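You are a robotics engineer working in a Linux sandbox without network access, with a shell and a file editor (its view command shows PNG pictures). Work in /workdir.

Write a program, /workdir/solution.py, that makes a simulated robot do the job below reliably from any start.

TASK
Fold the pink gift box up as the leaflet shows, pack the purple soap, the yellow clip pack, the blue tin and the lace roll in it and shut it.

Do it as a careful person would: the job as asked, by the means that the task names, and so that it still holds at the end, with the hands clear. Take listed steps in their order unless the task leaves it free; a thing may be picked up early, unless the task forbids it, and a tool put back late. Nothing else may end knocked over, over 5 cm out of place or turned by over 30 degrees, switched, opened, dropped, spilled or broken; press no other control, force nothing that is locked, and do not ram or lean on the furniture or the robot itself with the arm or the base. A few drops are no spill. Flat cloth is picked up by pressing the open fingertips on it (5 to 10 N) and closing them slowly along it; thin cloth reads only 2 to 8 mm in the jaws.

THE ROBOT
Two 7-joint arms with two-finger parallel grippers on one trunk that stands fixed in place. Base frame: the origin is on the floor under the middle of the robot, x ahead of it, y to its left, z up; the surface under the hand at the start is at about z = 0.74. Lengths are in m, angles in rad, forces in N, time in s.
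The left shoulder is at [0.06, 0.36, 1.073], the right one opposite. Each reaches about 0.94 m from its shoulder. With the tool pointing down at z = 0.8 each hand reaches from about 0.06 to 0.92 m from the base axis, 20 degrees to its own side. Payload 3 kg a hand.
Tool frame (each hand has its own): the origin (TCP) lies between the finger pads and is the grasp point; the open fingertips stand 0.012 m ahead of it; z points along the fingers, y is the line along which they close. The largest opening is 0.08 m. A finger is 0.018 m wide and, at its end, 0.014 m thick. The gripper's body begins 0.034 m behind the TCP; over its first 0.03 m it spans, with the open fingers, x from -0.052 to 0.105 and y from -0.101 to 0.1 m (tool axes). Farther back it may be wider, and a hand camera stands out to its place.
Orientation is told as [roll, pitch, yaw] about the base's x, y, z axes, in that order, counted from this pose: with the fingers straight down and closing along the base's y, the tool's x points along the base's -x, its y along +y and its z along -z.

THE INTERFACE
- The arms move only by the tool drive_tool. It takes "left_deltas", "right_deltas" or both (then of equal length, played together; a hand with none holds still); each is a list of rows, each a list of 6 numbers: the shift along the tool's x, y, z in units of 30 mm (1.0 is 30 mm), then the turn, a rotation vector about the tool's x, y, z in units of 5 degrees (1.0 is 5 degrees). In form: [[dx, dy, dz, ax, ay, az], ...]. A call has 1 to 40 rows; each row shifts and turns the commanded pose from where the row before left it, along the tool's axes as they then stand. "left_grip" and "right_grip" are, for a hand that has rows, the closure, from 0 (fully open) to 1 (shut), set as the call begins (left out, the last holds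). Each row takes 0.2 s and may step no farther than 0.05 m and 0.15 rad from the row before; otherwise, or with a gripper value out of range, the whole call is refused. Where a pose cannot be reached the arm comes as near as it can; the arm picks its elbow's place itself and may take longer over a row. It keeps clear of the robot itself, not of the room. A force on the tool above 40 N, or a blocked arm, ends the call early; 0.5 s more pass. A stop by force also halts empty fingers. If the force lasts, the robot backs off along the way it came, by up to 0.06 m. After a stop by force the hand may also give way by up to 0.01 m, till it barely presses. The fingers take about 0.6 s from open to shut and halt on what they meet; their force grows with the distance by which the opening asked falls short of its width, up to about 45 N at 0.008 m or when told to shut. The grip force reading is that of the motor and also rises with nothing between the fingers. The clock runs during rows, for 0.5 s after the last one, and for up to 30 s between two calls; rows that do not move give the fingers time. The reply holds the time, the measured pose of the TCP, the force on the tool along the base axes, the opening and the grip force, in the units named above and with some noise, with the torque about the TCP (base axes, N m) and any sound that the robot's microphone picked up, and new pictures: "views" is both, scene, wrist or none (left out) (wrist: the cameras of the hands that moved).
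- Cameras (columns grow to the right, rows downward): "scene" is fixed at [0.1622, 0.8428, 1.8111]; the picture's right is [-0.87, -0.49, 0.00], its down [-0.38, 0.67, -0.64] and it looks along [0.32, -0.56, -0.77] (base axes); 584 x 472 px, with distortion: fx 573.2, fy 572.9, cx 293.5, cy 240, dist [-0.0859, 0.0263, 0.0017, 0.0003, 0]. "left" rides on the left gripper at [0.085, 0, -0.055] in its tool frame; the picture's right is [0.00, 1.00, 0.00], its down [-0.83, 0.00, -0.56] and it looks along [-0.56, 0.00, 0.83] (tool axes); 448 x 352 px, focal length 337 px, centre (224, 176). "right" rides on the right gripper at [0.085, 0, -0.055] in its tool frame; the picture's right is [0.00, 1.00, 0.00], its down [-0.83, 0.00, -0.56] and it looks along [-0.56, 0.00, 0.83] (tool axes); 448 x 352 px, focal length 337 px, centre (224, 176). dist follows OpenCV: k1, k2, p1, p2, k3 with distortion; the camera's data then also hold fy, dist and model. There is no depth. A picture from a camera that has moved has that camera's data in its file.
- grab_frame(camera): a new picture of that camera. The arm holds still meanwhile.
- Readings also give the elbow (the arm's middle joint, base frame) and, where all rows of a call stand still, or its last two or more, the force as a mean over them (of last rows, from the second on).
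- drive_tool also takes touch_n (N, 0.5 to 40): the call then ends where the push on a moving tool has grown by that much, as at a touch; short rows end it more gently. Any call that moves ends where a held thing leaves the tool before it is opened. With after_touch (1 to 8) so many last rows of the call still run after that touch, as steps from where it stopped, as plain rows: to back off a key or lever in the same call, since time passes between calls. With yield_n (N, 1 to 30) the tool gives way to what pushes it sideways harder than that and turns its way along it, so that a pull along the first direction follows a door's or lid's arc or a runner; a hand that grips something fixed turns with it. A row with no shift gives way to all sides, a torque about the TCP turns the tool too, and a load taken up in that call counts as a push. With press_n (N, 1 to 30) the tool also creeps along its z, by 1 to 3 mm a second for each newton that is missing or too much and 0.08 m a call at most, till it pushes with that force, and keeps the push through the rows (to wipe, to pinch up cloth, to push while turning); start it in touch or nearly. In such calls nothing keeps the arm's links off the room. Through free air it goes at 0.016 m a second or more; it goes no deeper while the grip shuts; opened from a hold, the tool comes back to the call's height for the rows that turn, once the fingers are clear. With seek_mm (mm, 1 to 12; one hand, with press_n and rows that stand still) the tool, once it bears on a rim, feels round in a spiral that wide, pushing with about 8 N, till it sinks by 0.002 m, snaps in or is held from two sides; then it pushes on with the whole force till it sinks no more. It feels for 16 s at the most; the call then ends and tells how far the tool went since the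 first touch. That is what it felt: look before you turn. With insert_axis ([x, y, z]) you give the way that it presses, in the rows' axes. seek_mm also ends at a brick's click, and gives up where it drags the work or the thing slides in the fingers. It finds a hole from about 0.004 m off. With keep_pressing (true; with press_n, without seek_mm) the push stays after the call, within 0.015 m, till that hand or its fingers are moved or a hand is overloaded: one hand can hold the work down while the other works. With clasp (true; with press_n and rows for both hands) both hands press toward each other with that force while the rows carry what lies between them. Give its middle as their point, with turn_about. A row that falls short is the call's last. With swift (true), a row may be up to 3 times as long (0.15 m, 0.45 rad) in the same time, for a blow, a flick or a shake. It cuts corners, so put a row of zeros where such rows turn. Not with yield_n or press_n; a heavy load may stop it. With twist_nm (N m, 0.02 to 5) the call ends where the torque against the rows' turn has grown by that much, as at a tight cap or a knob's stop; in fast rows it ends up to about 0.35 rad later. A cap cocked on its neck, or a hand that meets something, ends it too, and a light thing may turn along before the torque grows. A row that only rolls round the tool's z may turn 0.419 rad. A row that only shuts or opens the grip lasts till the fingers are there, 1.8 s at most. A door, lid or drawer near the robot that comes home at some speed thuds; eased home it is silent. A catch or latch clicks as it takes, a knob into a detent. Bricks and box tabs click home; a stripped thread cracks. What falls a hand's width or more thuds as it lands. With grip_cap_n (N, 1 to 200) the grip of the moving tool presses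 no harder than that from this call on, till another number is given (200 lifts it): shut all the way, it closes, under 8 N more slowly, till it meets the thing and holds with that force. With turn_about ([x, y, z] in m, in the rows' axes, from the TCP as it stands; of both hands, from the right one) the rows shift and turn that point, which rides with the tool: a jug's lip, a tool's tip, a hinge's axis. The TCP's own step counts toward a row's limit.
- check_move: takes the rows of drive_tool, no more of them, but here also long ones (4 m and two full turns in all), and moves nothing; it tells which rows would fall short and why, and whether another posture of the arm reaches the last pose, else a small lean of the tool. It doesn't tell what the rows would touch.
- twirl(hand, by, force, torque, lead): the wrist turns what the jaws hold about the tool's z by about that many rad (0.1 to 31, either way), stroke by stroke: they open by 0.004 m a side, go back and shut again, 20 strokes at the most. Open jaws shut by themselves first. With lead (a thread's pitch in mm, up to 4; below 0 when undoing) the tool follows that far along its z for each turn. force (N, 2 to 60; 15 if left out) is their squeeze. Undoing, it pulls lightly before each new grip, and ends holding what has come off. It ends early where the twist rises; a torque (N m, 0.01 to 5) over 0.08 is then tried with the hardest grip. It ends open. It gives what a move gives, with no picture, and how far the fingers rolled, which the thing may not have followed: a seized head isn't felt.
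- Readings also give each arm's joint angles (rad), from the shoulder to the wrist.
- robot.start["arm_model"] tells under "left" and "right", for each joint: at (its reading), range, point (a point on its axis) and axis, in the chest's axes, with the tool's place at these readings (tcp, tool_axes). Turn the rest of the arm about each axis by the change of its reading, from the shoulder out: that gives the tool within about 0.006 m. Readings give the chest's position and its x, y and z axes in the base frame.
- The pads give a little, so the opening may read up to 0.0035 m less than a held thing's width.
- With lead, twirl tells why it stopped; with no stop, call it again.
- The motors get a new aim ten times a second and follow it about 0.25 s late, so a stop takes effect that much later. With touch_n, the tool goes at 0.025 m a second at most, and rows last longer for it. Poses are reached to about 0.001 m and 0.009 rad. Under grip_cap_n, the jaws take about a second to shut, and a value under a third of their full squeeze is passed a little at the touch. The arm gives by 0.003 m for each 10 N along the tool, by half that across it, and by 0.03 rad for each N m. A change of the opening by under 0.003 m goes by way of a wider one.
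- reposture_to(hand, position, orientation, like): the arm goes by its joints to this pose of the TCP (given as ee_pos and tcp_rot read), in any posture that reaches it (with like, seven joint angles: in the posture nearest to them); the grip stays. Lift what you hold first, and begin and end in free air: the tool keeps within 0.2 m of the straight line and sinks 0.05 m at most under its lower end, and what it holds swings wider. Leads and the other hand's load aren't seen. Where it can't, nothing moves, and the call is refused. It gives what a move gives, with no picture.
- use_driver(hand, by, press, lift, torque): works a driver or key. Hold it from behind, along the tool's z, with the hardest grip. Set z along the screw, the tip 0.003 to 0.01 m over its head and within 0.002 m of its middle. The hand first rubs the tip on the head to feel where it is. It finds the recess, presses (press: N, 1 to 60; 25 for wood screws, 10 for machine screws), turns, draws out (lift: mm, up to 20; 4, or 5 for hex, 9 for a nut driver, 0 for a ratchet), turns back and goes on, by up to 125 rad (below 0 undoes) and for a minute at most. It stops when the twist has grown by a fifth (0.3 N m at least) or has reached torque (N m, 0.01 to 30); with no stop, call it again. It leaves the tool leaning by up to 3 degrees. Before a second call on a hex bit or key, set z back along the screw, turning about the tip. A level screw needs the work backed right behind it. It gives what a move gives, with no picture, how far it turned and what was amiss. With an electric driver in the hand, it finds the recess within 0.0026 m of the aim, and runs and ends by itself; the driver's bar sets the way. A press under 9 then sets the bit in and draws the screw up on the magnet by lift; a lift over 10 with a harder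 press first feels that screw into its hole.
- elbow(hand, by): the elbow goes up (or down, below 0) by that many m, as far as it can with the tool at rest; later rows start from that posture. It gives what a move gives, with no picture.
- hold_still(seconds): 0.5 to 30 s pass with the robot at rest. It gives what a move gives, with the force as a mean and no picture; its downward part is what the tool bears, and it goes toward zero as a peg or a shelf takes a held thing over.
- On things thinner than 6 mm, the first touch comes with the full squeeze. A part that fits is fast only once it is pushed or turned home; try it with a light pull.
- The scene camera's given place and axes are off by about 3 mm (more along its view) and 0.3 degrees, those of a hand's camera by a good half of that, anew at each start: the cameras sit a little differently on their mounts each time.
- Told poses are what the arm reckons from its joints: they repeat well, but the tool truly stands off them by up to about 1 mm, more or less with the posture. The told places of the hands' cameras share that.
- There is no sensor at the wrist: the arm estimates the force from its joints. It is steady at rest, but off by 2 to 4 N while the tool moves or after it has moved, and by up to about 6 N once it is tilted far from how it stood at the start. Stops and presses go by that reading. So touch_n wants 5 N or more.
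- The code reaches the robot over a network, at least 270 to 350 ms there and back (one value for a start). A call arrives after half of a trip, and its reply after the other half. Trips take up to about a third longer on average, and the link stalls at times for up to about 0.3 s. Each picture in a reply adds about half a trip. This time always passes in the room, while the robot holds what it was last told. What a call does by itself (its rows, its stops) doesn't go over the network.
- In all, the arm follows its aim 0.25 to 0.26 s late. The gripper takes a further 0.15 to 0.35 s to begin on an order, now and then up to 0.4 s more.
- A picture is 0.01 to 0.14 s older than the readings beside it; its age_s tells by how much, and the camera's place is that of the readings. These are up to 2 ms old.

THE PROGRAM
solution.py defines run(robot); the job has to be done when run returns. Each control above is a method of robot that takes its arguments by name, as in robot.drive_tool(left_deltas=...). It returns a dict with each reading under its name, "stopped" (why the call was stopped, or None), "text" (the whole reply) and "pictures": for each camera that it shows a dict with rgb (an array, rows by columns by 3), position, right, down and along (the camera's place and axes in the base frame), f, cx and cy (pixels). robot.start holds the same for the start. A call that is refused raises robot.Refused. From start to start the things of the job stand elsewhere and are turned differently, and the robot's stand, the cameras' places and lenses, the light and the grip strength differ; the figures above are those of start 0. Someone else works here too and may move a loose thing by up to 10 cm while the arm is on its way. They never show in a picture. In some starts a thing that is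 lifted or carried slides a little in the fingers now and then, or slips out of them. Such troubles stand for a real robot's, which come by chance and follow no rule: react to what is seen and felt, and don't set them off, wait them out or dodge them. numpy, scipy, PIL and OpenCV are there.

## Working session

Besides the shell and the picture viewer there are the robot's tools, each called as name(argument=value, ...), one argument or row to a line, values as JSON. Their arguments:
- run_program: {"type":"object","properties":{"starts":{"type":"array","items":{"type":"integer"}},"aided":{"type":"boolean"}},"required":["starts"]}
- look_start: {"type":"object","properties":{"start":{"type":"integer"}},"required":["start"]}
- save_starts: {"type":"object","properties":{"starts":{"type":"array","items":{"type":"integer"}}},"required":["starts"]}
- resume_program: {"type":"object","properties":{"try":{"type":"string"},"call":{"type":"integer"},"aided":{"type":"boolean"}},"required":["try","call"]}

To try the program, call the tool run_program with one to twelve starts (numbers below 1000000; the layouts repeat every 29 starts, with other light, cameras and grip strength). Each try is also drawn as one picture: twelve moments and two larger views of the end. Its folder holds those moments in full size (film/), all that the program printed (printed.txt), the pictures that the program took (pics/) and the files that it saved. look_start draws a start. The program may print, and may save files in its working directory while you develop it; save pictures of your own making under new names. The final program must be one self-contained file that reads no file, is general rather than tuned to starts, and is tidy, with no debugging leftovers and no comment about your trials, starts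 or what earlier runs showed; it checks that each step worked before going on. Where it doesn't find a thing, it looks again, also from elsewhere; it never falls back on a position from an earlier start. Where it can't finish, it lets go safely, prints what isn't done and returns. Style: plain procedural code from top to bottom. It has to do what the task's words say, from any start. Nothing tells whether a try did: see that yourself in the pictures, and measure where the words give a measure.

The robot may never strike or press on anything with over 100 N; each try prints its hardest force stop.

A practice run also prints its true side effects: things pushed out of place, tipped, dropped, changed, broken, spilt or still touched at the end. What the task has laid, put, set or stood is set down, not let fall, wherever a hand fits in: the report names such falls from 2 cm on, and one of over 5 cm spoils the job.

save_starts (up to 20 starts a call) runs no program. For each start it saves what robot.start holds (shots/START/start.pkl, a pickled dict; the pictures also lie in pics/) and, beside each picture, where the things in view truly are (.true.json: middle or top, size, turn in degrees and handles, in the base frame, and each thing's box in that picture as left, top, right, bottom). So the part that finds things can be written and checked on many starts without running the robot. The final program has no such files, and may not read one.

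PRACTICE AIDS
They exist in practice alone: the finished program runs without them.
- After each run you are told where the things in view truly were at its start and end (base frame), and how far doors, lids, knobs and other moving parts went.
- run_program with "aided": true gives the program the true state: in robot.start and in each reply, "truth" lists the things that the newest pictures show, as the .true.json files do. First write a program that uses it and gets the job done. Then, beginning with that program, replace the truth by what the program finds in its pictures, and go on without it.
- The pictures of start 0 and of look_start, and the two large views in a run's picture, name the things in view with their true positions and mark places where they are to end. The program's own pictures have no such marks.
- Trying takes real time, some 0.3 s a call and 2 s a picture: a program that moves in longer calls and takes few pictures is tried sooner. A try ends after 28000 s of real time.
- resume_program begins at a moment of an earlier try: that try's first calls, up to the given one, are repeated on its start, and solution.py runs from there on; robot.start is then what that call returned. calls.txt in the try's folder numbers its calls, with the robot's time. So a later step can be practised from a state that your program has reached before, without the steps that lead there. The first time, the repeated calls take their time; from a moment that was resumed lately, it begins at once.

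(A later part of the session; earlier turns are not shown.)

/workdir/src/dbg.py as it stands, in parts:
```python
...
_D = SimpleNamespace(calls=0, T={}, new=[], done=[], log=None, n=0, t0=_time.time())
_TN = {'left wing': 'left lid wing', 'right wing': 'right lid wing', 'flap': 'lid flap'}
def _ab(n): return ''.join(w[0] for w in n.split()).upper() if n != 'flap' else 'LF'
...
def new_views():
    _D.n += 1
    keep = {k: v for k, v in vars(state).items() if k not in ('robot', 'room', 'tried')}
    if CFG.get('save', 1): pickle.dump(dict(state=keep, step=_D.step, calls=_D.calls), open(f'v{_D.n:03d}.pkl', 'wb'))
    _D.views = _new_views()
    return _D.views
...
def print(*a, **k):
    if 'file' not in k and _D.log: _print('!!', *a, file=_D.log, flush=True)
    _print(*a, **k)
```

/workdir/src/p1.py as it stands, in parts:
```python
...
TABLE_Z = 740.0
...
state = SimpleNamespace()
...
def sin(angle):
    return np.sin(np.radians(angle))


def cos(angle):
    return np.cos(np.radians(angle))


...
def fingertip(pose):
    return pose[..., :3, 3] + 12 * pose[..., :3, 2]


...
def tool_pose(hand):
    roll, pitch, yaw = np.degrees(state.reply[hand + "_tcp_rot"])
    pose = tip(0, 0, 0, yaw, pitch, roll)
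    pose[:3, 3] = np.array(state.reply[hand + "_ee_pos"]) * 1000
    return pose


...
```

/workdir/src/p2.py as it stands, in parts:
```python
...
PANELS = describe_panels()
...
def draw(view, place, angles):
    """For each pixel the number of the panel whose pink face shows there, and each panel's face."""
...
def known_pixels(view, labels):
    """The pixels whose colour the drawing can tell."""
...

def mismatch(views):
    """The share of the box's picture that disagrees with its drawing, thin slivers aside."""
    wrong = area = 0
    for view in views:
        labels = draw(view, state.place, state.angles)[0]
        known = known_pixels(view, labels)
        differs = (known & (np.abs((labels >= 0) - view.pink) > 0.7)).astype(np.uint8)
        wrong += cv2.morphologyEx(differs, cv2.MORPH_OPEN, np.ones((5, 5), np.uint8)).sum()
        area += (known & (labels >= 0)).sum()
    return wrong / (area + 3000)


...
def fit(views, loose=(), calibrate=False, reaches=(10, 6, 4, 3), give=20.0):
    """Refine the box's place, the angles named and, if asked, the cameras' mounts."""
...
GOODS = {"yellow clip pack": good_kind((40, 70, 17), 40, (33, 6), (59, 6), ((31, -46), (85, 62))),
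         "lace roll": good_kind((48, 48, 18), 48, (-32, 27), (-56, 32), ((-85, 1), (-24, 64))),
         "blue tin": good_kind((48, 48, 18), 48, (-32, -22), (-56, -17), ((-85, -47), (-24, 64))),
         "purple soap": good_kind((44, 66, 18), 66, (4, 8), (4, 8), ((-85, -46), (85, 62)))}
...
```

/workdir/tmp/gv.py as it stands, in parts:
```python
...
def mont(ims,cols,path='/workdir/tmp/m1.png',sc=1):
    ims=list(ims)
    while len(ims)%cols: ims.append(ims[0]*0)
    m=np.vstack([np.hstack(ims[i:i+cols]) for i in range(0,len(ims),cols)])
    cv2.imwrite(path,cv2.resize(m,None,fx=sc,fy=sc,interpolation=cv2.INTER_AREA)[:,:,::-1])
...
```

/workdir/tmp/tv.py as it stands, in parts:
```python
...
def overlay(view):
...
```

```bash
cd /workdir; for s in 26 5; do echo "== $s"; sed -n '/^front wall/,$p' runs/077_start$s/log.txt | grep -v CHECK | cut -c1-135 | sed -n '8,64p' | awk 'NR<=36 || /look/'; done | head -84
```

```text
== 26
133 t=399 l[-104.7   -0.5   77.9] F[ 2  0 -2] o30
134 t=405 l[-130.1  163.9  219. ] F[ 2  0 -1] o80 r[130.2 -55.5 219.7] F[-1  0 -1] o80
  look v23 c134 t=405 at[488,160,-50] mm=0.000 err[0.3,-0.7,0.2] FW=-1/0 WT=1/0 IW=2
138 t=415 l[-96.   30.2  89.7] F[ 2  1 -1] o40 r[ -15.4 -226.9   90.5] F[-1  1 -2] o54
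139 t=417 l[-95.6  30.   29.4] F[ 1 -1 -2] o40
140 t=419 l[-91.5  30.7  29.6] F[ 1  0 -2] o2/40
141 t=421 r[ -15.2 -188.2    8.4] F[-3  0  0] o54 q3=-113
142 t=423 r[ -15.1 -188.     4.4] F[-2 -1  4] o54 q3=-113
143 t=425 r[ -15.  -213.5    9.6] F[-2  1 -1] o54 q3=-112
144 t=428 r[ -15.3 -206.     2.2] F[-1 -8  0] o53 q3=-113
145 t=430 r[ -15.2 -204.9    2.2] F[ -1 -10   0] o53 q3=-113
146 t=431 r[ -15.4 -203.7    2.5] F[  1 -11   1] o53 q3=-113
147 t=433 r[ -14.7 -203.2    2.2] F[  0 -10   1] o53 q3=-113
148 t=434 r[ -14.4 -202.4    2.7] F[  2 -12  -1] o53 q3=-113
149 t=439 r[ -14.9 -179.    43. ] F[  0 -11   4] o53
150 t=444 l[-93.   35.5  31.3] F[-2 12 -1] o2/40 r[ -14.8 -178.7   43.3] F[  1 -10   6] o53
151 t=448 r[  52.6 -219.     4. ] F[-3  0 -1] o54 q3=-113
152 t=451 r[  51.7 -199.6   25.4] F[ 0 -1 -2] o54 q3=-110
153 t=456 r[ 52.1 -88.5  88.3] F[-2 -1  1] o54
154 t=462 l[-91.6  30.7  29.6] F[1 2 0] o2/40 r[ 51.9 -88.   88.2] F[-2 -1  2] o54
155 t=466 r[  52.3 -186.5   55. ] F[-2 -1  1] o54
156 t=470 r[  52.1 -104.1   75. ] F[-2 -3  2] o54
157 t=473 r[ 51.6 -86.3  58.2] F[-1  0  8] o54 q3=-109
158 t=477 l[-91.6  30.5  29.6] F[ 1  2 -2] o2/40 r[ 51.8 -86.5  57.5] F[-1  0  7] o54 q3=-109
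159 t=481 r[ 51.7 -57.6  44.7] F[-1 -2 15] o54
160 t=483 r[ 50.9 -53.6  40.4] F[-4 -2  7] o31/5
161 t=485 r[ 51.4 -53.2  23.6] F[-1 -2 19] o31/6
162 t=487 r[ 52.1 -59.3  15.2] F[-3  0  4] o18
163 t=489 r[ 52.  -63.5  13.4] F[-1  0 -2] o8/40
164 t=491 r[ 52.  -63.6  13.4] F[-2  1  0] o9/10
165 t=494 r[ 51.7 -63.4   8.2] F[ 0 -5 13] o9/8
166 t=497 r[ 52.3 -59.8  12.8] F[-3 -1 -4] o18
167 t=499 r[ 52.4 -63.7  12.8] F[-2  2 -2] o9/33
168 t=501 r[ 52.3 -63.6  12.7] F[-2  2 -1] o9/10
169 t=504 r[ 52.1 -63.3   8.2] F[-1 -5 12] o9/9
170 t=506 l[-91.7  30.3  29.8] F[ 0 -1 -1] o34 r[ 52.1 -64.1  10.9] F[-2 -2 -2] o30
  look v25 c172 t=514 at[484,152,-51] mm=0.000 err[0.2,-0.4,0.3] FW=48/52 WT=79/33 IW=24/71
  look v27 c191 t=550 at[476,260,-50] mm=0.000 err[0.0,0.5,0.2] FW=48/52 WT=77/33 IW=24/70
== 5
114 t=336 r[ -15.4 -206.6    2. ] F[ 1 -7  3] o53
115 t=337 r[ -14.3 -205.3    2.2] F[ 2 -7  1] o53
116 t=339 r[ -14.2 -203.5    2.4] F[  2 -11   2] o52
117 t=340 r[ -13.1 -202.7    2.5] F[  2 -10   1] o53
118 t=342 r[ -12.3 -201.     3.2] F[  3 -10   0] o52
119 t=347 r[ -12.8 -176.9   43.7] F[ 3 -9  8] o53
120 t=352 l[-92.9  36.2  32.2] F[-4 12  2] o2/42 r[ -12.9 -176.6   44. ] F[ 3 -8  9] o53
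121 t=355 r[  52.3 -218.8    3.7] F[-1  1  1] o54
122 t=358 r[  51.6 -200.    24.7] F[-1 -3  1] o54
123 t=363 r[ 51.5 -87.7  88.4] F[-2 -2  4] o54
124 t=369 l[-91.5  30.5  30.6] F[0 3 2] o2/42 r[ 51.6 -87.7  88.3] F[-2 -1  4] o54
125 t=373 r[  51.3 -185.9   55.5] F[0 0 0] o54
126 t=377 r[  51.8 -104.4   75.1] F[-1 -1  4] o54
127 t=380 r[ 51.6 -84.8  58.4] F[-1  1  8] o54
128 t=384 l[-91.4  30.4  30.6] F[-1 -1  2] o2/42 r[ 51.7 -85.2  57.6] F[-1  0  8] o54
129 t=387 r[ 52.2 -57.4  40.4] F[-1  0  7] o54
130 t=389 r[ 51.6 -53.2  39.2] F[-1  0  5] o31/4
131 t=391 r[ 51.8 -53.6  14.5] F[0 1 4] o30
132 t=393 r[ 52.3 -59.1  12.9] F[-1 -1  0] o17 STOP stopped in row 4 (right hand): the held thing left the tool; the commanded pose is 
133 t=395 r[ 52.  -59.9  14.1] F[0 1 0] o17
134 t=397 r[ 51.8 -63.5  13.4] F[1 0 0] o8/42
135 t=398 r[ 51.7 -63.5  13.4] F[-2  0  0] o9/9
136 t=401 r[ 51.1 -63.2   8.4] F[ 0 -6 16] o9/9
137 t=404 r[ 51.7 -59.8  12.9] F[-1  1  0] o18
138 t=406 r[ 52.1 -63.   12.9] F[-1  1  0] o9/42
139 t=408 r[ 52.  -63.1  12.8] F[-2  1 -1] o9/10
140 t=411 r[ 51.5 -62.8   8.4] F[ 0 -2 16] o9/8
141 t=412 l[-91.9  30.3  30.8] F[0 0 1] o34 r[ 51.7 -63.1  10.4] F[-1  0  0] o30
142 t=414 l[-94.3  30.1  89.2] F[-1  0  1] o34 r[ 52.2 -63.3  77.9] F[-1 -1 -1] o30
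143 t=420 l[-157.7  169.7  219.9] F[-1  1 -1] o80 r[157.4  43.6 219.7] F[-1  0  0] o80
  look v19 c143 t=420 at[507,43,-68] mm=0.004 err[0.3,0.2,-0.3] FW=50 WT=77 IW=23/71
  carry [492. 220. -60.]
147 t=431 l[-107.1    0.4   88.8] F[-1  1 -1] o40 r[ 281.4 -174.5  260.5] F[-1 -1  1] o80
148 t=433 l[-96.6  -0.5  26.8] F[1 1 1] o40
149 t=435 l[-96.6  -0.5  27.1] F[-2  0  2] o2/42
150 t=441 l[-265.2   36.9   27.5] F[-1 -2  0] o2/42
  look v21 c153 t=450 at[491,220,-60] mm=0.000 err[-0.5,0.1,-0.1] FW=48/52 WT=79/33 IW=25/71
```

```bash
cd /workdir && cat tmp/tv.py | head -30; for s in 17 2 0; do echo "== $s"; grep -B2 -A3 "!! .*not where" runs/077_start$s/log.txt | grep "look\|!!" | cut -c1-135 | head -12; done; grep -c UNWIND runs/077_start*/log.txt | tr '\n' ' '; grep -h -B1 "!! .*fell short" runs/077_start{7,14,23}/log.txt | grep -v "^!!\|^--" | sed 's/F\[[^]]*\]//g; s/approached as far as the arm can//' | cut -c1-250
```

```text
import sys,pickle,glob,time,json
exec(''.join(open(f'/workdir/src/{p}.py').read() for p in ('p1','p2')))
np.set_printoptions(precision=2,suppress=True,linewidth=200)
def things(reps):
    T={}
    for r in reps:
        tr=r.get('truth') or []; tr=tr['things'] if isinstance(tr,dict) else tr
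        T.update({t['name']:t for t in tr})
    return T
def trueplace(T):
    b=T['pink gift box']; p=np.array([b['centre'][0]*1000,b['centre'][1]*1000,b['yaw']])
    return p
def overlay(view):
    labels,_=draw(view,state.place,state.angles)
    im=np.clip(view.rgb*1.2,0,255).astype(np.uint8).copy()
    im[view.free==0]//=3
    im=cv2.resize(im,None,fx=2,fy=2,interpolation=cv2.INTER_NEAREST); L=cv2.resize(labels,None,fx=2,fy=2,interpolation=cv2.INTER_NEAREST)
    e=(L!=np.roll(L,1,0))|(L!=np.roll(L,1,1)); im[e]=(0,160,255)
    for n,p,nn,f in edge_matches(view,3):
        for x,y in f: cv2.circle(im,(int(2*x+1),int(2*y+1)),1,(0,255,0),-1)
    return im
def mont(ims,cols,path='/workdir/tmp/m1.png',sc=1):
    ims=list(ims)
    while len(ims)%cols: ims.append(ims[0]*0)
    m=np.vstack([np.hstack(ims[i:i+cols]) for i in range(0,len(ims),cols)])
    cv2.imwrite(path,cv2.resize(m,None,fx=sc,fy=sc,interpolation=cv2.INTER_AREA)[:,:,::-1])
def load(d):
    reps=pickle.load(open(d+'/views.pkl','rb'))
    state.white={}; state.mount={h:np.zeros(6) for h in HANDS}; state.packed={}; state.angles={n:0. for n in PANELS}; state.place=np.array([500,200,0.])
    V=[]
== 17
!! right side: the box is not where it was
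  look v9 c42 t=122 at[532,104,-91] mm=0.014 err[-0.4,2.8,-0.7] RS=-8/0
!! right side: the box is not where it was
  look v11 c48 t=137 at[532,104,-91] mm=0.012 err[-0.1,3.0,-0.6] RS=-8/0
!! flap: the box is not where it was
  look v29 c202 t=575 at[533,85,-91] mm=0.000 err[0.0,0.2,0.4] LF=-1 RFE=84/90 LFE=96/90
!! flap: the box is not where it was
  look v31 c208 t=592 at[533,85,-91] mm=0.001 err[0.1,0.2,0.4] LF=-1 RFE=84/90 LFE=96/90
!! flap: the box is not where it was
  look v33 c214 t=608 at[533,85,-91] mm=0.001 err[0.2,0.3,0.4] LF=-1 RFE=84/90 LFE=96/90
== 2
!! right wing: the box is not where it was
  look v23 c158 t=460 at[510,-1,-71] mm=0.000 err[-1.1,-1.3,0.4] RW=0/0
!! right wing: the box is not where it was
  look v25 c164 t=477 at[510,-1,-71] mm=0.001 err[-1.1,-1.3,0.4] RW=0/0
!! back wall: the box is not where it was
  look v35 c244 t=686 at[478,40,-60] mm=0.000 err[-0.5,-1.4,0.5] BW=0
!! blue tin: the box is not where it was
!! wings: the box is not where it was
  look v68 c363 t=1040 at[471,134,-50] mm=0.000 err[-0.3,-0.3,-0.2] BW=37 L=3/3 LF=103/103 RW=50/50 LW=52/51
!! wings: the box is not where it was
  look v70 c369 t=1059 at[471,134,-50] mm=0.000 err[-0.3,-0.3,-0.2] BW=37 L=2/3 LF=104/103 RW=50/50 LW=52/51
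!! wings: the box is not where it was
== 0
!! wings: the box is not where it was
  look v61 c347 t=992 at[476,138,-50] mm=0.000 err[0.4,0.1,-0.3] BW=41 L=-1/0 LF=104/103 RW=52/51 LW=52/51
!! wings: the box is not where it was
  look v63 c353 t=1010 at[476,138,-50] mm=0.000 err[0.4,0.1,-0.3] BW=41 L=-0/0 LF=104/103 RW=52/51 LW=52/51
runs/077_start0/log.txt:1 runs/077_start14/log.txt:1 runs/077_start17/log.txt:1 runs/077_start2/log.txt:1 runs/077_start20/log.txt:0 runs/077_start22/log.txt:2 runs/077_start23/log.txt:1 runs/077_start26/log.txt:1 runs/077_start3/log.txt:1 runs/077_start5/log.txt:1 runs/077_start7/log.txt:2 runs/077_start9/log.txt:0 35 t=107 l[ -6.  156.3  30.3]  o2 q3=164/35 left hand out of reach, : row 24 (row 24: joint 1, 3, 7 at its end (1 is at the shoulder); short by 0.007 m and 0.07 rad)
312 t=910 l[-373.6   91.5  260.4]  o80 r[297.6 149.4 216.2]  o80 right hand out of reach, : row 11 (row 11: the arm is stretched; short by 0.006 m and 0.017 rad)
315 t=914 l[-374.7   92.2  260.4]  o80 r[298.2 149.9 214.9]  o80 right hand out of reach, : row 3 (row 3: the arm is stretched; short by 0.006 m and 0.017 rad)
321 t=924 l[-374.7   92.1  260.5]  o80 r[298.6 147.6 212.2]  o66 right hand out of reach, : row 4 (row 4: the arm is stretched; short by 0.003 m and 0.105 rad)
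322 t=926 l[-375.    92.   260.5]  o80 r[298.  148.  212.9]  o80 right hand out of reach, : row 3 (row 3: the arm is stretched; short by 0.004 m and 0.035 rad)
325 t=930 l[-374.9   91.3  260.1]  o80 r[296.5 148.7 212.7]  o80 right hand out of reach, : row 3 (row 3: the arm is stretched; short by 0.007 m and 0.07 rad)
331 t=939 l[-374.8   91.6  260.2]  o80 r[296.1 147.1 209.5]  o66 right hand out of reach, : row 4 (row 4: the arm is stretched; short by 0.002 m and 0.052 rad)
332 t=941 l[-374.8   91.5  260.2]  o80 r[295.7 146.8 209.8]  o80 right hand out of reach, : row 3 (row 3: the arm is stretched; short by 0.003 m and 0.035 rad)
335 t=945 l[-375.    91.4  260.2]  o80 r[296.3 147.7 210.2]  o80 right hand out of reach, : row 3 (row 3: the arm is stretched; short by 0.003 m and 0.035 rad)
266 t=765 l[-402.4   95.   258.9]  o80 r[138.  104.9 215.2]  o80 right hand out of reach, : row 4 (row 4: the arm is stretched; short by 0.001 m and 0.087 rad)
269 t=769 l[-402.4   95.1  258.9]  o80 r[136.9 103.3 214.9]  o80 right hand out of reach, : row 3 (row 3: the arm is stretched; short by 0.002 m and 0.105 rad)
274 t=780 l[-402.   95.  260.]  o80 r[161.1 142.  214.6]  o80 right hand out of reach, : row 8 (row 8: the arm is stretched; short by 0.01 m and 0.122 rad)
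277 t=784 l[-402.    94.9  260.1]  o80 r[161.  142.2 215.3]  o80 right hand out of reach, : row 3 (row 3: the arm is stretched; short by 0.01 m and 0.122 rad)
281 t=790 l[-404.9   96.4  260.1]  o80 r[157.5 141.7 214.8]  o80 right hand out of reach, : row 3 (row 3: the arm is stretched; short by 0.037 m and 0.07 rad)
284 t=795 l[-406.9   97.7  260.2]  o80 r[152.2 141.5 214.6]  o80 right hand out of reach, : row 3 (row 3: the arm is stretched; short by 0.034 m and 0.07 rad)
```

```bash
cd /workdir && grep -h UNWIND runs/077_start*/log.txt | tr -s ' ' | cut -c1-120; cat > tmp/lv.py <<'EOF'
import sys,pickle,glob,time,json
exec(''.join(open(f'/workdir/src/p{p}.py').read() for p in (1,2,3,4,5)))
np.set_printoptions(precision=1,suppress=True,linewidth=200)
exec('def overlay'+open('/workdir/tmp/tv.py').read().split('def overlay')[1].split('def load')[0])
def load(f):
    d=pickle.load(open(f,'rb')); vars(state).update(d['state']); state.step=d['step']; state.calls=d['calls']
    return new_views()
def truth():
    tr=state.reply.get('truth') or []; tr=tr['things'] if isinstance(tr,dict) else tr
    return {t['name']:t for t in tr}
EOF
cat > tmp/hov.py <<'EOF'
exec(open('/workdir/tmp/lv.py').read())
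import re
out=[]
for run in sys.argv[1:]:
  for f in sorted(glob.glob(run+'/v*.pkl')):
    V=load(f)
    if state.step in ('survey',) or state.step in GOODS: continue
    low=[v for v in V if fingertip(tool_pose(v.hand))[2]<TABLE_Z+210]
    if not low: continue
    p=state.place.copy(); m0=mismatch(low); fit(low,reaches=(8,4),give=0.5); sh=np.linalg.norm((state.place-p)*(1,1,2)); state.place=p
    b=truth().get('pink gift box'); err=np.hypot(*(np.array(b['centre'][:2])*1000-p[:2])) if b else -1
    out.append((f,state.step,sh,m0,err))
pickle.dump(out,open('/workdir/tmp/hov_%s.pkl'%sys.argv[1][-2:],'wb'))
for o in out:
    if o[2]>3 or o[3]>0.04: print(o[0][9:],o[1],'shift %.1f mm %.3f err %.1f'%o[2:])
print(len(out),np.percentile([o[2] for o in out],[50,90]),np.percentile([o[3]*1000 for o in out],[50,90]))
EOF
python3 tmp/hov.py runs/077_start{17,0,7,14,20,22} & python3 tmp/hov.py runs/077_start{2,26,3,5,9,23}; wait
```

```text
82 UNWIND left [-105. -9. 112. 130. 11. 47. -90.] [-61. 10. 69. 130. -12. 47. -73.] None t=232
213 UNWIND left [-114. 29. 116. 148. -34. 51. -62.] [ 53. -21. -51. 149. -22. 47. -70.] None t=615
154 UNWIND left [-104. -28. 109. 119. 33. 56. -102.] [-48. 21. 62. 120. -24. 52. -63.] None t=460
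306 UNWIND right [-92. 45. 113. 147. -38. 54. -40.] [ 45. -20. -24. 149. 4. 45. -72.] None t=868
237 UNWIND left [-123. -15. 130. 121. 15. 50. -92.] [-52. 21. 64. 120. -24. 53. -65.] None t=666
261 UNWIND right [-93. -38. 110. 113. 14. 61. -78.] [-13. 22. 42. 111. -39. 71. -43.] None t=740
230 UNWIND left [-105. -25. 114. 118. 29. 54. -97.] [-45. 22. 61. 118. -25. 53. -61.] None t=654
58 UNWIND left [-113. 12. 122. 142. -14. 46. -71.] [ 32. -7. -24. 142. -4. 44. -78.] None t=169
223 UNWIND right [-90. -37. 119. 103. 37. 62. -74.] [ 4. 26. 39. 105. -19. 56. -39.] None t=638
37 UNWIND left [-97. -11. 111. 129. 14. 48. -85.] [-51. 10. 67. 129. -12. 48. -66.] None t=106
30 UNWIND left [ 124. -7. -132. 129. -7. 47. -93.] [-78. 14. 72. 128. -18. 49. -85.] None t=91
40 UNWIND left [-129. -20. 118. 121. 22. 52. -113.] [-75. 28. 72. 120. -33. 56. -76.] None t=121
start2/v022.pkl right wing shift 0.6 mm 0.060 err 1.8
start2/v024.pkl right wing shift 0.7 mm 0.065 err 1.7
start2/v026.pkl right wing shift 0.7 mm 0.059 err 1.7
start2/v034.pkl back wall shift 0.5 mm 0.062 err 1.2
start2/v036.pkl back wall shift 0.5 mm 0.054 err 1.5
start2/v067.pkl shut shift 1.2 mm 0.099 err 1.3
start2/v069.pkl shut shift 0.5 mm 0.065 err 0.5
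start2/v071.pkl shut shift 0.5 mm 0.075 err 0.4
start2/v073.pkl shut shift 0.5 mm 0.062 err 0.1
start5/v022.pkl front wall shift 2.3 mm 0.041 err 0.5
start9/v062.pkl shut shift 0.6 mm 0.044 err 0.6
start23/v065.pkl shut shift 0.2 mm 0.043 err 1.3
start23/v069.pkl shut shift 1.8 mm 0.048 err 0.8
102 [0.9 1.6] [ 8.6 43.9]
start17/v008.pkl right side shift 0.8 mm 0.076 err 1.6
start17/v010.pkl right side shift 2.0 mm 0.098 err 2.8
start17/v028.pkl flap shift 1.7 mm 0.072 err 0.3
start17/v030.pkl flap shift 1.6 mm 0.070 err 0.2
start17/v032.pkl flap shift 1.7 mm 0.074 err 0.3
start0/v032.pkl back wall shift 1.0 mm 0.044 err 1.5
start0/v060.pkl shut shift 0.5 mm 0.067 err 0.9
start0/v062.pkl shut shift 1.0 mm 0.068 err 0.4
start7/v058.pkl shut shift 0.2 mm 0.062 err 0.5
start7/v060.pkl shut shift 0.6 mm 0.048 err 0.8
start14/v063.pkl shut shift 1.6 mm 0.041 err 1.0
start20/v026.pkl right wing shift 0.7 mm 0.044 err 1.3
start22/v064.pkl shut shift 1.2 mm 0.041 err 1.1
111 [0.7 1.5] [ 6.5 41.1]
```

```bash
cd /workdir && cat > tmp/sh.py <<'EOF'
exec(open('/workdir/tmp/lv.py').read())
ims=[]
for a in sys.argv[1:]:
    f,h=a.split(':'); s,n=f.split('/'); V=load(glob.glob(f'/workdir/runs/{s}/v{int(n):03d}.pkl')[0])
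    for v in V:
        if v.hand[0] in h:
            im=overlay(v); labels=draw(v,state.place,state.angles)[0]; known=known_pixels(v,labels)
            d=cv2.morphologyEx((known&(np.abs((labels>=0)-v.pink)>0.7)).astype(np.uint8),cv2.MORPH_OPEN,np.ones((5,5),np.uint8))
            D=cv2.resize(d,None,fx=2,fy=2,interpolation=cv2.INTER_NEAREST); e=(D!=np.roll(D,2,0))|(D!=np.roll(D,2,1)); im[e]=(255,255,0)
            cv2.putText(im,f'{a} {v.hand} {mismatch([v]):.3f}',(8,30),0,1,(0,255,255),2); ims.append(im)
mont(ims,3 if len(ims)>4 else 2,sc=0.55 if len(ims)>4 else 0.6)
EOF
grep -n "find\|!!" runs/077_start20/log.txt | head -3; python3 tmp/sh.py 077_start17/10:lr 077_start17/30:lr 077_start2/67:lr
```

```text
282:  find v40 c278 L8 [ 441.9 -206.6   19.5] err[-0.1 -0.6]
284:!! yellow clip pack: it is not where it was
287:  find v42 c283 L8 [ 442.1 -207.4  198.4] err[ 0.1 -1.4]
```

View /workdir/tmp/m1.png

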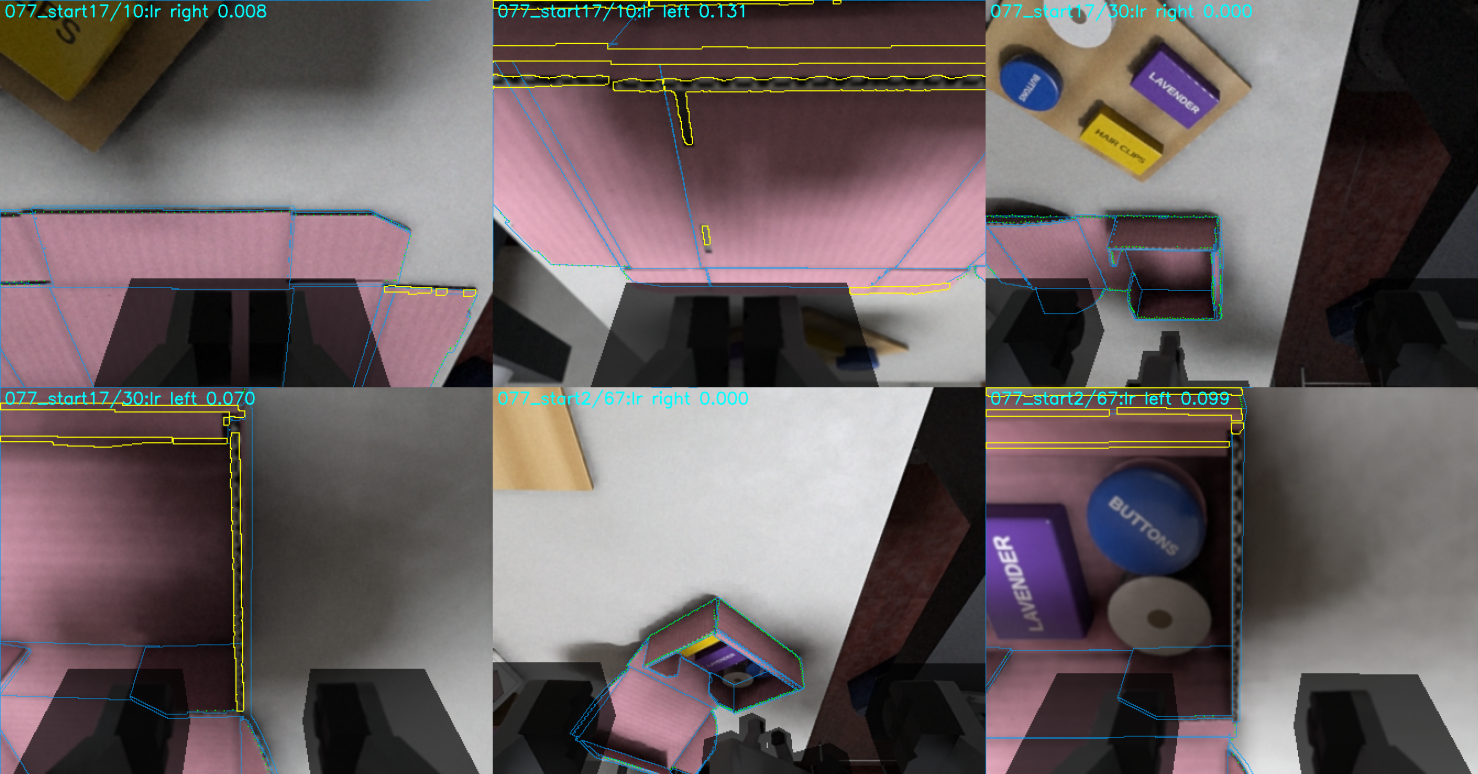

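```bash
cd /workdir && python3 - <<'EOF'
s=open('src/p2.py').read()
s=s.replace('''def mismatch(views):
    """The share of the box's picture that disagrees with its drawing, thin slivers aside."""''','''def mismatch(views, sliver=5):
    """The share of the box's picture that disagrees with its drawing, slivers of so many pixels aside."""''').replace('np.ones((5, 5), np.uint8)).sum()','np.ones((sliver, sliver), np.uint8)).sum()')
open('src/p2.py','w').write(s)
EOF
cat > tmp/hov.py <<'EOF'
exec(open('/workdir/tmp/lv.py').read())
rng=np.random.default_rng(0); out=[]
for run in sys.argv[1:]:
  for f in sorted(glob.glob(run+'/v*.pkl')):
    V=load(f)
    if state.step in ('survey',) or state.step in GOODS: continue
    low=[v for v in V if fingertip(tool_pose(v.hand))[2]<TABLE_Z+210]
    if not low: continue
    p0=state.place.copy(); row=[]
    for d in (0,8,15,30,60):
        a=rng.uniform(0,360); p=p0+(d*cos(a),d*sin(a),0); state.place=p.copy()
        m=[mismatch(low,15),mismatch(V,15)]; fit(V,reaches=(8,4),give=0.5); sh=np.linalg.norm((state.place-p)*(1,1,2)); row.append(m+[sh])
    out.append(row)
out=np.array(out); np.save('/workdir/tmp/hov_%s.npy'%sys.argv[1][-1],out)
EOF
python3 tmp/hov.py runs/077_start{17,0} & python3 tmp/hov.py runs/077_start{2,9}; wait; python3 - <<'EOF'
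import numpy as np
np.set_printoptions(precision=3,suppress=True,linewidth=200)
o=np.vstack([np.load('/workdir/tmp/hov_7.npy'),np.load('/workdir/tmp/hov_2.npy')]); print(o.shape)
for k,d in enumerate((0,8,15,30,60)): print(d,*[np.percentile(o[:,k,j],[0,10,50,90,100]) for j in range(3)])
for t,s in ((0.03,3.5),(0.02,3.5)): print([round(((o[:,k,1]>t)|(o[:,k,2]>s)).mean(),2) for k in range(5)])
EOF
python3 tmp/sh.py 077_start17/9:lr 077_start20/41:r 077_start20/40:r; grep -n "find\|!!" runs/077_start23/log.txt | head -12
```

```text
(76, 5, 3)
0 [0.    0.    0.    0.    0.025] [0.    0.    0.    0.    0.025] [0.121 0.364 0.764 1.38  2.166]
8 [0.    0.    0.009 0.064 0.079] [0.    0.    0.008 0.059 0.079] [0.67  1.823 4.546 6.653 8.384]
15 [0.    0.015 0.089 0.168 0.21 ] [0.    0.015 0.077 0.141 0.171] [ 0.     0.238  1.948  5.267 10.725]
30 [0.012 0.095 0.235 0.369 0.566] [0.009 0.095 0.205 0.343 0.497] [0.    0.034 0.437 2.556 4.648]
60 [0.04  0.157 0.45  0.756 1.289] [0.066 0.153 0.434 0.691 0.916] [0.    0.    0.167 0.842 4.678]
[np.float64(0.0), np.float64(0.82), np.float64(0.88), np.float64(0.95), np.float64(1.0)]
[np.float64(0.01), np.float64(0.82), np.float64(0.92), np.float64(0.95), np.float64(1.0)]
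247:  find v32 c242 L8 [ 563.  -303.4   81.7] err[-1.  -0.4]
258:  find v35 c254 L3 in[33.   4.4] y-1 err[-0.3 -0.5]
268:  find v37 c264 L3 in[59.6  4.5] y0 err[-0.5 -0.4]
273:!! on the way to a look: an arm fell short
275:!! on the way to a look: an arm fell short
279:!! on the way to a look: an arm fell short
281:!! on the way to a look: an arm fell short
284:!! on the way to a look: an arm fell short
286:!! on the way to a look: an arm fell short
294:  find v48 c293 L8 [ 485.5 -206.5  277.7] err[-0.5  0.5]
305:  find v51 c305 L3 in[-33.4  25.8] y0 err[-0.3  0.6]
315:  find v53 c315 L3 in[-56.6  26.5] y0 err[-0.3  0.2]
```

View /workdir/tmp/m1.png

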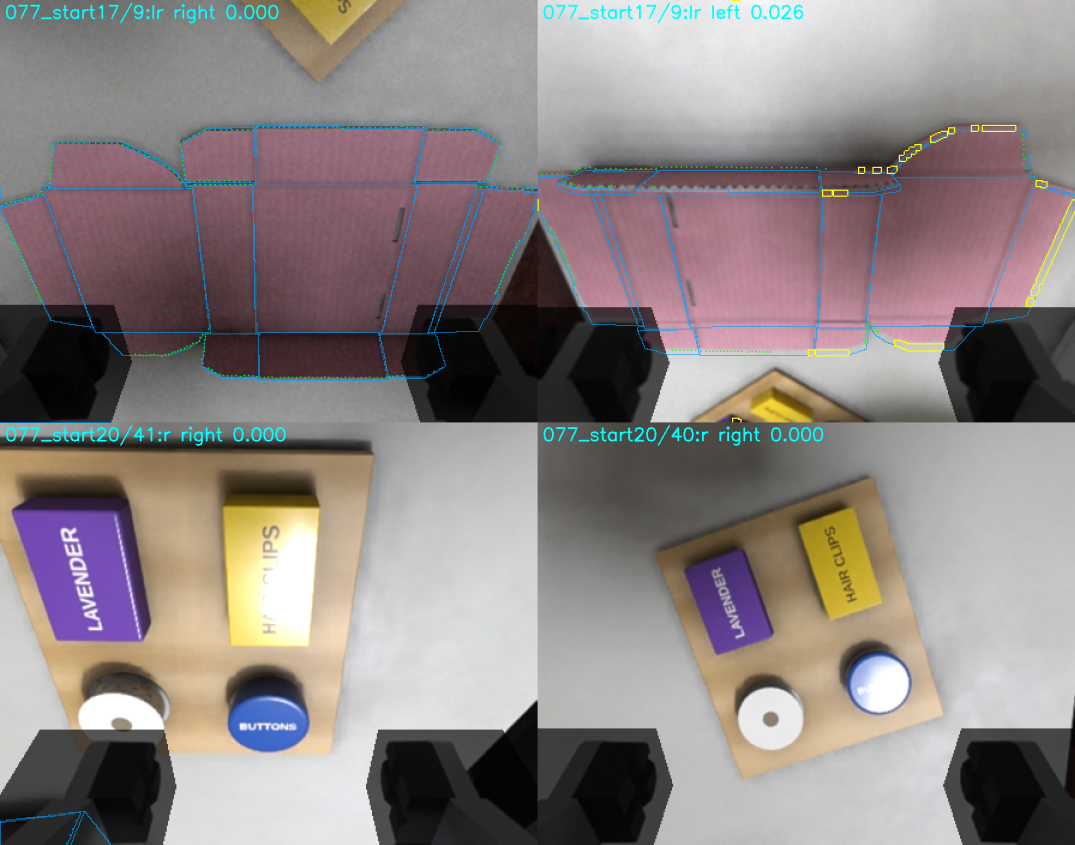

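```bash
cd /workdir && grep "look\|edge\|carry" runs/077_start17/log.txt | head -9 | cut -c1-120; cat > tmp/q.py <<'EOF'
exec(open('/workdir/tmp/lv.py').read())
for n in (32,35,37,38):
    V=load(f'/workdir/runs/077_start23/v{n:03d}.pkl'); print(n,{k:v.round() for k,v in state.expected.items()},state.place)
for n in (7,9,11,13):
    V=load(f'/workdir/runs/077_start17/v{n:03d}.pkl'); b=truth().get('pink gift box'); print(n,b and (b['centre'],b['yaw']),state.place,[ (v.hand,state.reply['pictures'][v.hand]['age_s']) for v in V], np.degrees(state.reply['left_joint angles']))
    for v in V:
        keep=state.place.copy(),dict(state.angles); fit([v],['left side']); print('   ',v.hand,state.place,round(mismatch([v]),3),round(state.angles['left side'])); state.place,state.angles=keep
print(state.mount)
EOF
python3 tmp/q.py; python3 tmp/sh.py 077_start23/35:r 077_start23/37:r
```

```text
  edge 352.0 v3 c3 t=15 at[631,222,13] mm=0.000 err[0.1,-0.6,0.2]
  look v5 c26 t=78 at[629,222,14] mm=0.000 err[0.1,-0.2,-0.2] LS=79/78
  carry [532. 100. -90.]
  look v7 c36 t=108 at[531,102,-90] mm=0.000 err[-0.9,1.3,-0.2] RS=-3/0
  look v9 c42 t=122 at[532,104,-91] mm=0.014 err[-0.4,2.8,-0.7] RS=-8/0
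  look v11 c48 t=137 at[532,104,-91] mm=0.012 err[-0.1,3.0,-0.6] RS=-8/0
  look v13 c69 t=191 at[531,102,-90] mm=0.026 err[-0.4,-0.3,0.1] RS=80/80 LS=72/78
  look v15 c81 t=231 at[539,96,-87] mm=0.024 err[-0.5,0.5,-0.3] RFE=83/81 LS=73/79
  look v17 c93 t=270 at[534,87,-90] mm=0.000 err[-0.3,0.9,-0.0] RBE=86/85
32 {} [571.7  17.7 -59.8]
35 {'yellow clip pack': array([593.,  -9.]), 'lace roll': array([ 486., -207.]), 'blue tin': array([ 474., -291.]), 'purple soap': array([ 575., -221.])} [571.2  16.8 -59.9]
37 {'yellow clip pack': array([593.,  -9.]), 'lace roll': array([733., -49.]), 'blue tin': array([ 474., -291.]), 'purple soap': array([ 575., -221.])} [572.2  17.7 -59.6]
38 {'yellow clip pack': array([607., -31.]), 'lace roll': array([733., -49.]), 'blue tin': array([ 474., -291.]), 'purple soap': array([ 575., -221.])} [572.5  17.6 -59.5]
7 ([0.532, 0.101, 0.742], -90.0) [532. 100. -90.] [('right', 0.036), ('left', 0.038)] [-53.7  11.8  65.1 127.7 -14.4  48.3 -69.6]
    right [531.4 101.3 -90.1] 0.0 78
    left [529.9 103.4 -90.2] 0.0 79
9 ([0.532, 0.101, 0.742], -90.0) [531.1 102.3 -90.2] [('right', 0.048), ('left', 0.016)] [-96.8 -17.3 105.4 127.7  21.8  49.7 -95.1]
    right [531.5 102.1 -90.3] 0.0 79
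    left [526.6 107.1 -89.9] 0.007 79
11 ([0.532, 0.101, 0.742], -90.0) [531.6 103.8 -90.7] [('right', 0.04), ('left', 0.042)] [-99.1 -16.  107.6 127.5  20.4  49.7 -94.4]
    right [531.7 102.4 -90.3] 0.0 79
    left [526.8 106.5 -89.8] 0.007 78
13 ([0.531, 0.102, 0.742], -90.0) [531.9 104.  -90.6] [('right', 0.04), ('left', 0.042)] [-98.9 -16.1 106.8 127.8  20.5  49.4 -95.2]
    right [530.6 101.1 -89.8] 0.0 77
    left [525.8 107.9 -89.7] 0.013 78
{'left': array([ 0.6, -0.3,  0.7, -0.1, -0.1,  0.1]), 'right': array([ 0.6,  1.4,  1.3, -0. ,  0. , -0. ])}
```

View /workdir/tmp/m1.png

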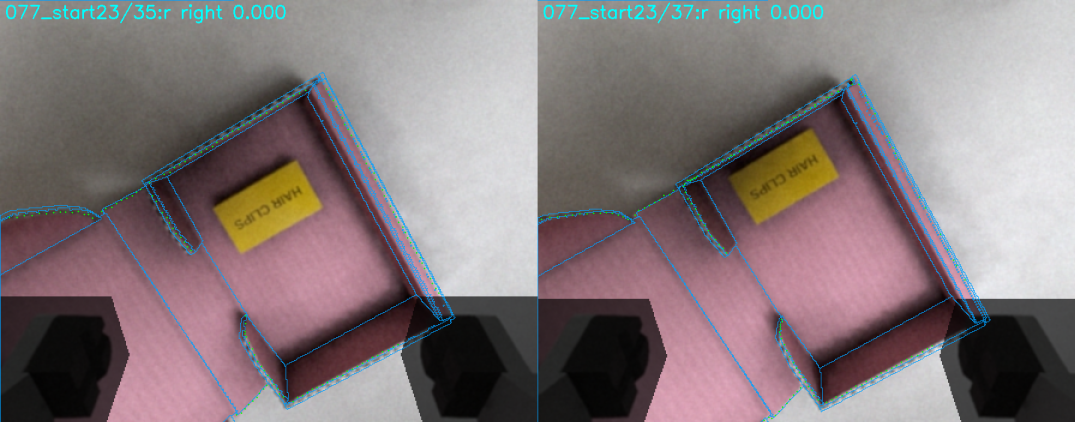

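```bash
cd /workdir && cat > tmp/q.py <<'EOF'
exec(open('/workdir/tmp/lv.py').read())
import re
out=[]
for run in sys.argv[1:]:
  log=open(run+'/log.txt').read()
  for n in re.findall(r'look v(\d+)',log)[:11]:
    V=load(f'{run}/v{int(n):03d}.pkl'); b=truth().get('pink gift box')
    if not b or state.step in('front wall','shut'): continue
    for k in PANELS:
        t=truth().get('pink gift box '+k.replace(' wing',' lid wing').replace('flap','lid flap'))
        if t and k!='base': state.angles[k]=t['now']
    t=np.array([b['centre'][0]*1000,b['centre'][1]*1000,b['yaw']])
    for v in V:
        state.place=t.copy(); fit([v],reaches=(8,4,3)); e=state.place-t
        out.append((int(run.split('start')[1]),int(n),v.hand=='left',*e,*np.degrees(state.reply[v.hand+'_joint angles'])))
np.save('/workdir/tmp/q_%s.npy'%sys.argv[1][-1],np.array(out))
EOF
python3 tmp/q.py runs/077_start{17,0,7,14,20,22} & python3 tmp/q.py runs/077_start{2,26,3,5,9,23}; wait; python3 - <<'EOF'
import numpy as np
np.set_printoptions(precision=1,suppress=True,linewidth=200)
o=np.vstack([np.load('/workdir/tmp/q_7.npy'),np.load('/workdir/tmp/q_2.npy')]); e=np.hypot(o[:,3],o[:,4])
for l in (0,1):
    for a,b in ((0,30),(30,60),(60,85),(85,170)):
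        m=(o[:,2]==l)&(abs(o[:,8])>=a)&(abs(o[:,8])<b)
        if m.any(): print('left' if l else 'right',a,b,m.sum(),np.percentile(e[m],[50,90,100]))
print(o[np.argsort(-e)[:12]])
print(o[(o[:,0]==17)&(o[:,2]==1)])
EOF
```

```text
right 0 30 88 [0.9 1.6 2.1]
right 30 60 20 [0.8 1.8 2. ]
right 60 85 2 [0.4 0.5 0.6]
right 85 170 1 [1.3 1.3 1.3]
left 0 30 42 [0.9 1.6 1.9]
left 30 60 17 [1.  1.5 1.7]
left 60 85 30 [1.  1.7 3.1]
left 85 170 22 [1.3 7.5 7.7]
[[ 17.   13.    1.   -5.1   5.8   0.3 -98.9 -16.1 106.8 127.8  20.5  49.4 -95.2]
 [ 17.   11.    1.   -5.    5.9   0.1 -99.1 -16.  107.6 127.5  20.4  49.7 -94.4]
 [ 17.    9.    1.   -4.8   5.9   0.2 -96.8 -17.3 105.4 127.7  21.8  49.7 -95.1]
 [ 17.   15.    1.    0.5   6.4  -0.  -97.5 -17.  105.4 127.7  21.7  49.7 -96. ]
 [ 17.    7.    1.   -2.1   2.2  -0.2 -53.7  11.8  65.1 127.7 -14.4  48.3 -69.6]
 [ 17.   17.    1.   -1.2   2.   -0.1 -57.   15.7  68.5 126.3 -19.6  49.4 -66.2]
 [  7.   11.    0.   -1.9   0.9   0.1  29.   38.8  14.6  77.7  -9.8  65.  -45.6]
 [  3.   17.    1.   -1.1  -1.7   0.  -61.3  28.1  89.4 131.6 -35.5  54.  -39. ]
 [  3.   19.    1.   -1.3  -1.5   0.5 -59.   30.   88.1 130.3 -37.7  54.9 -37.3]
 [ 17.   21.    1.   -0.4   1.9  -0.5 -52.   12.8  64.5 126.9 -15.3  48.6 -67.9]
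 [  2.    7.    0.   -1.5  -1.3   0.2 -10.5  12.2  41.8 122.2 -10.9  49.1 -52. ]
 [  3.    9.    1.    0.4  -1.9   0.5 -97.1  15.  106.3 138.9 -19.6  47.1 -66.8]]
[[  17.     5.     1.     0.1   -0.4   -0.2    8.    10.4  -17.3  121.3    4.2   49.  -101.6]
 [  17.     7.     1.    -2.1    2.2   -0.2  -53.7   11.8   65.1  127.7  -14.4   48.3  -69.6]
 [  17.     9.     1.    -4.8    5.9    0.2  -96.8  -17.3  105.4  127.7   21.8   49.7  -95.1]
 [  17.    11.     1.    -5.     5.9    0.1  -99.1  -16.   107.6  127.5   20.4   49.7  -94.4]
 [  17.    13.     1.    -5.1    5.8    0.3  -98.9  -16.1  106.8  127.8   20.5   49.4  -95.2]
 [  17.    15.     1.     0.5    6.4   -0.   -97.5  -17.   105.4  127.7   21.7   49.7  -96. ]
 [  17.    17.     1.    -1.2    2.    -0.1  -57.    15.7   68.5  126.3  -19.6   49.4  -66.2]
 [  17.    19.     1.    -0.1    1.5   -0.1  -37.     8.    48.4  127.5   -7.9   47.3  -73.4]
 [  17.    21.     1.    -0.4    1.9   -0.5  -52.    12.8   64.5  126.9  -15.3   48.6  -67.9]
 [  17.    25.     1.    -0.9    1.4   -0.7  -49.2   20.8   61.9  120.2  -23.2   51.9  -64.3]]
```

```bash
cd /workdir && cat > tmp/q.py <<'EOF'
exec(open('/workdir/tmp/lv.py').read())
ims=[]
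for n in (7,9):
    V=load(f'/workdir/runs/077_start17/v{n:03d}.pkl'); state.place=np.array([532,101,-90.]); state.angles['right side']=0
    v=[v for v in V if v.hand=='left'][0]; ims.append(overlay(v)); print(v.told.round(3), tool_pose('left').round(3), state.reply['left_wrist_force'],state.reply['left_ft_torque'])
mont(ims,2,sc=0.85)
EOF
python3 tmp/q.py | tr -s ' \n' ' '
```

```text
[[ 1. -0. -0. 586.3] [ -0. -0.8 -0.6 348.2] [ -0. 0.6 -0.8 1026.9] [ 0. 0. 0. 1. ]] [[ 0. 1. -0. 585.7] [ 1. -0. 0. 263.8] [ 0. -0. -1. 971.7] [ 0. 0. 0. 1. ]] [-0.2, -0.6, -0.3] [-0.11, 0.13, -0.06] [[ 1. 0. 0. 584.4] [ 0. -0.8 -0.6 349.9] [ 0. 0.6 -0.8 1027.6] [ 0. 0. 0. 1. ]] [[ -0. 1. 0. 584.3] [ 1. 0. 0. 265.4] [ 0. 0. -1. 971.6] [ 0. 0. 0. 1. ]] [1.3, -0.9, 0.2] [-0.11, 0.23, 0.06] 
```

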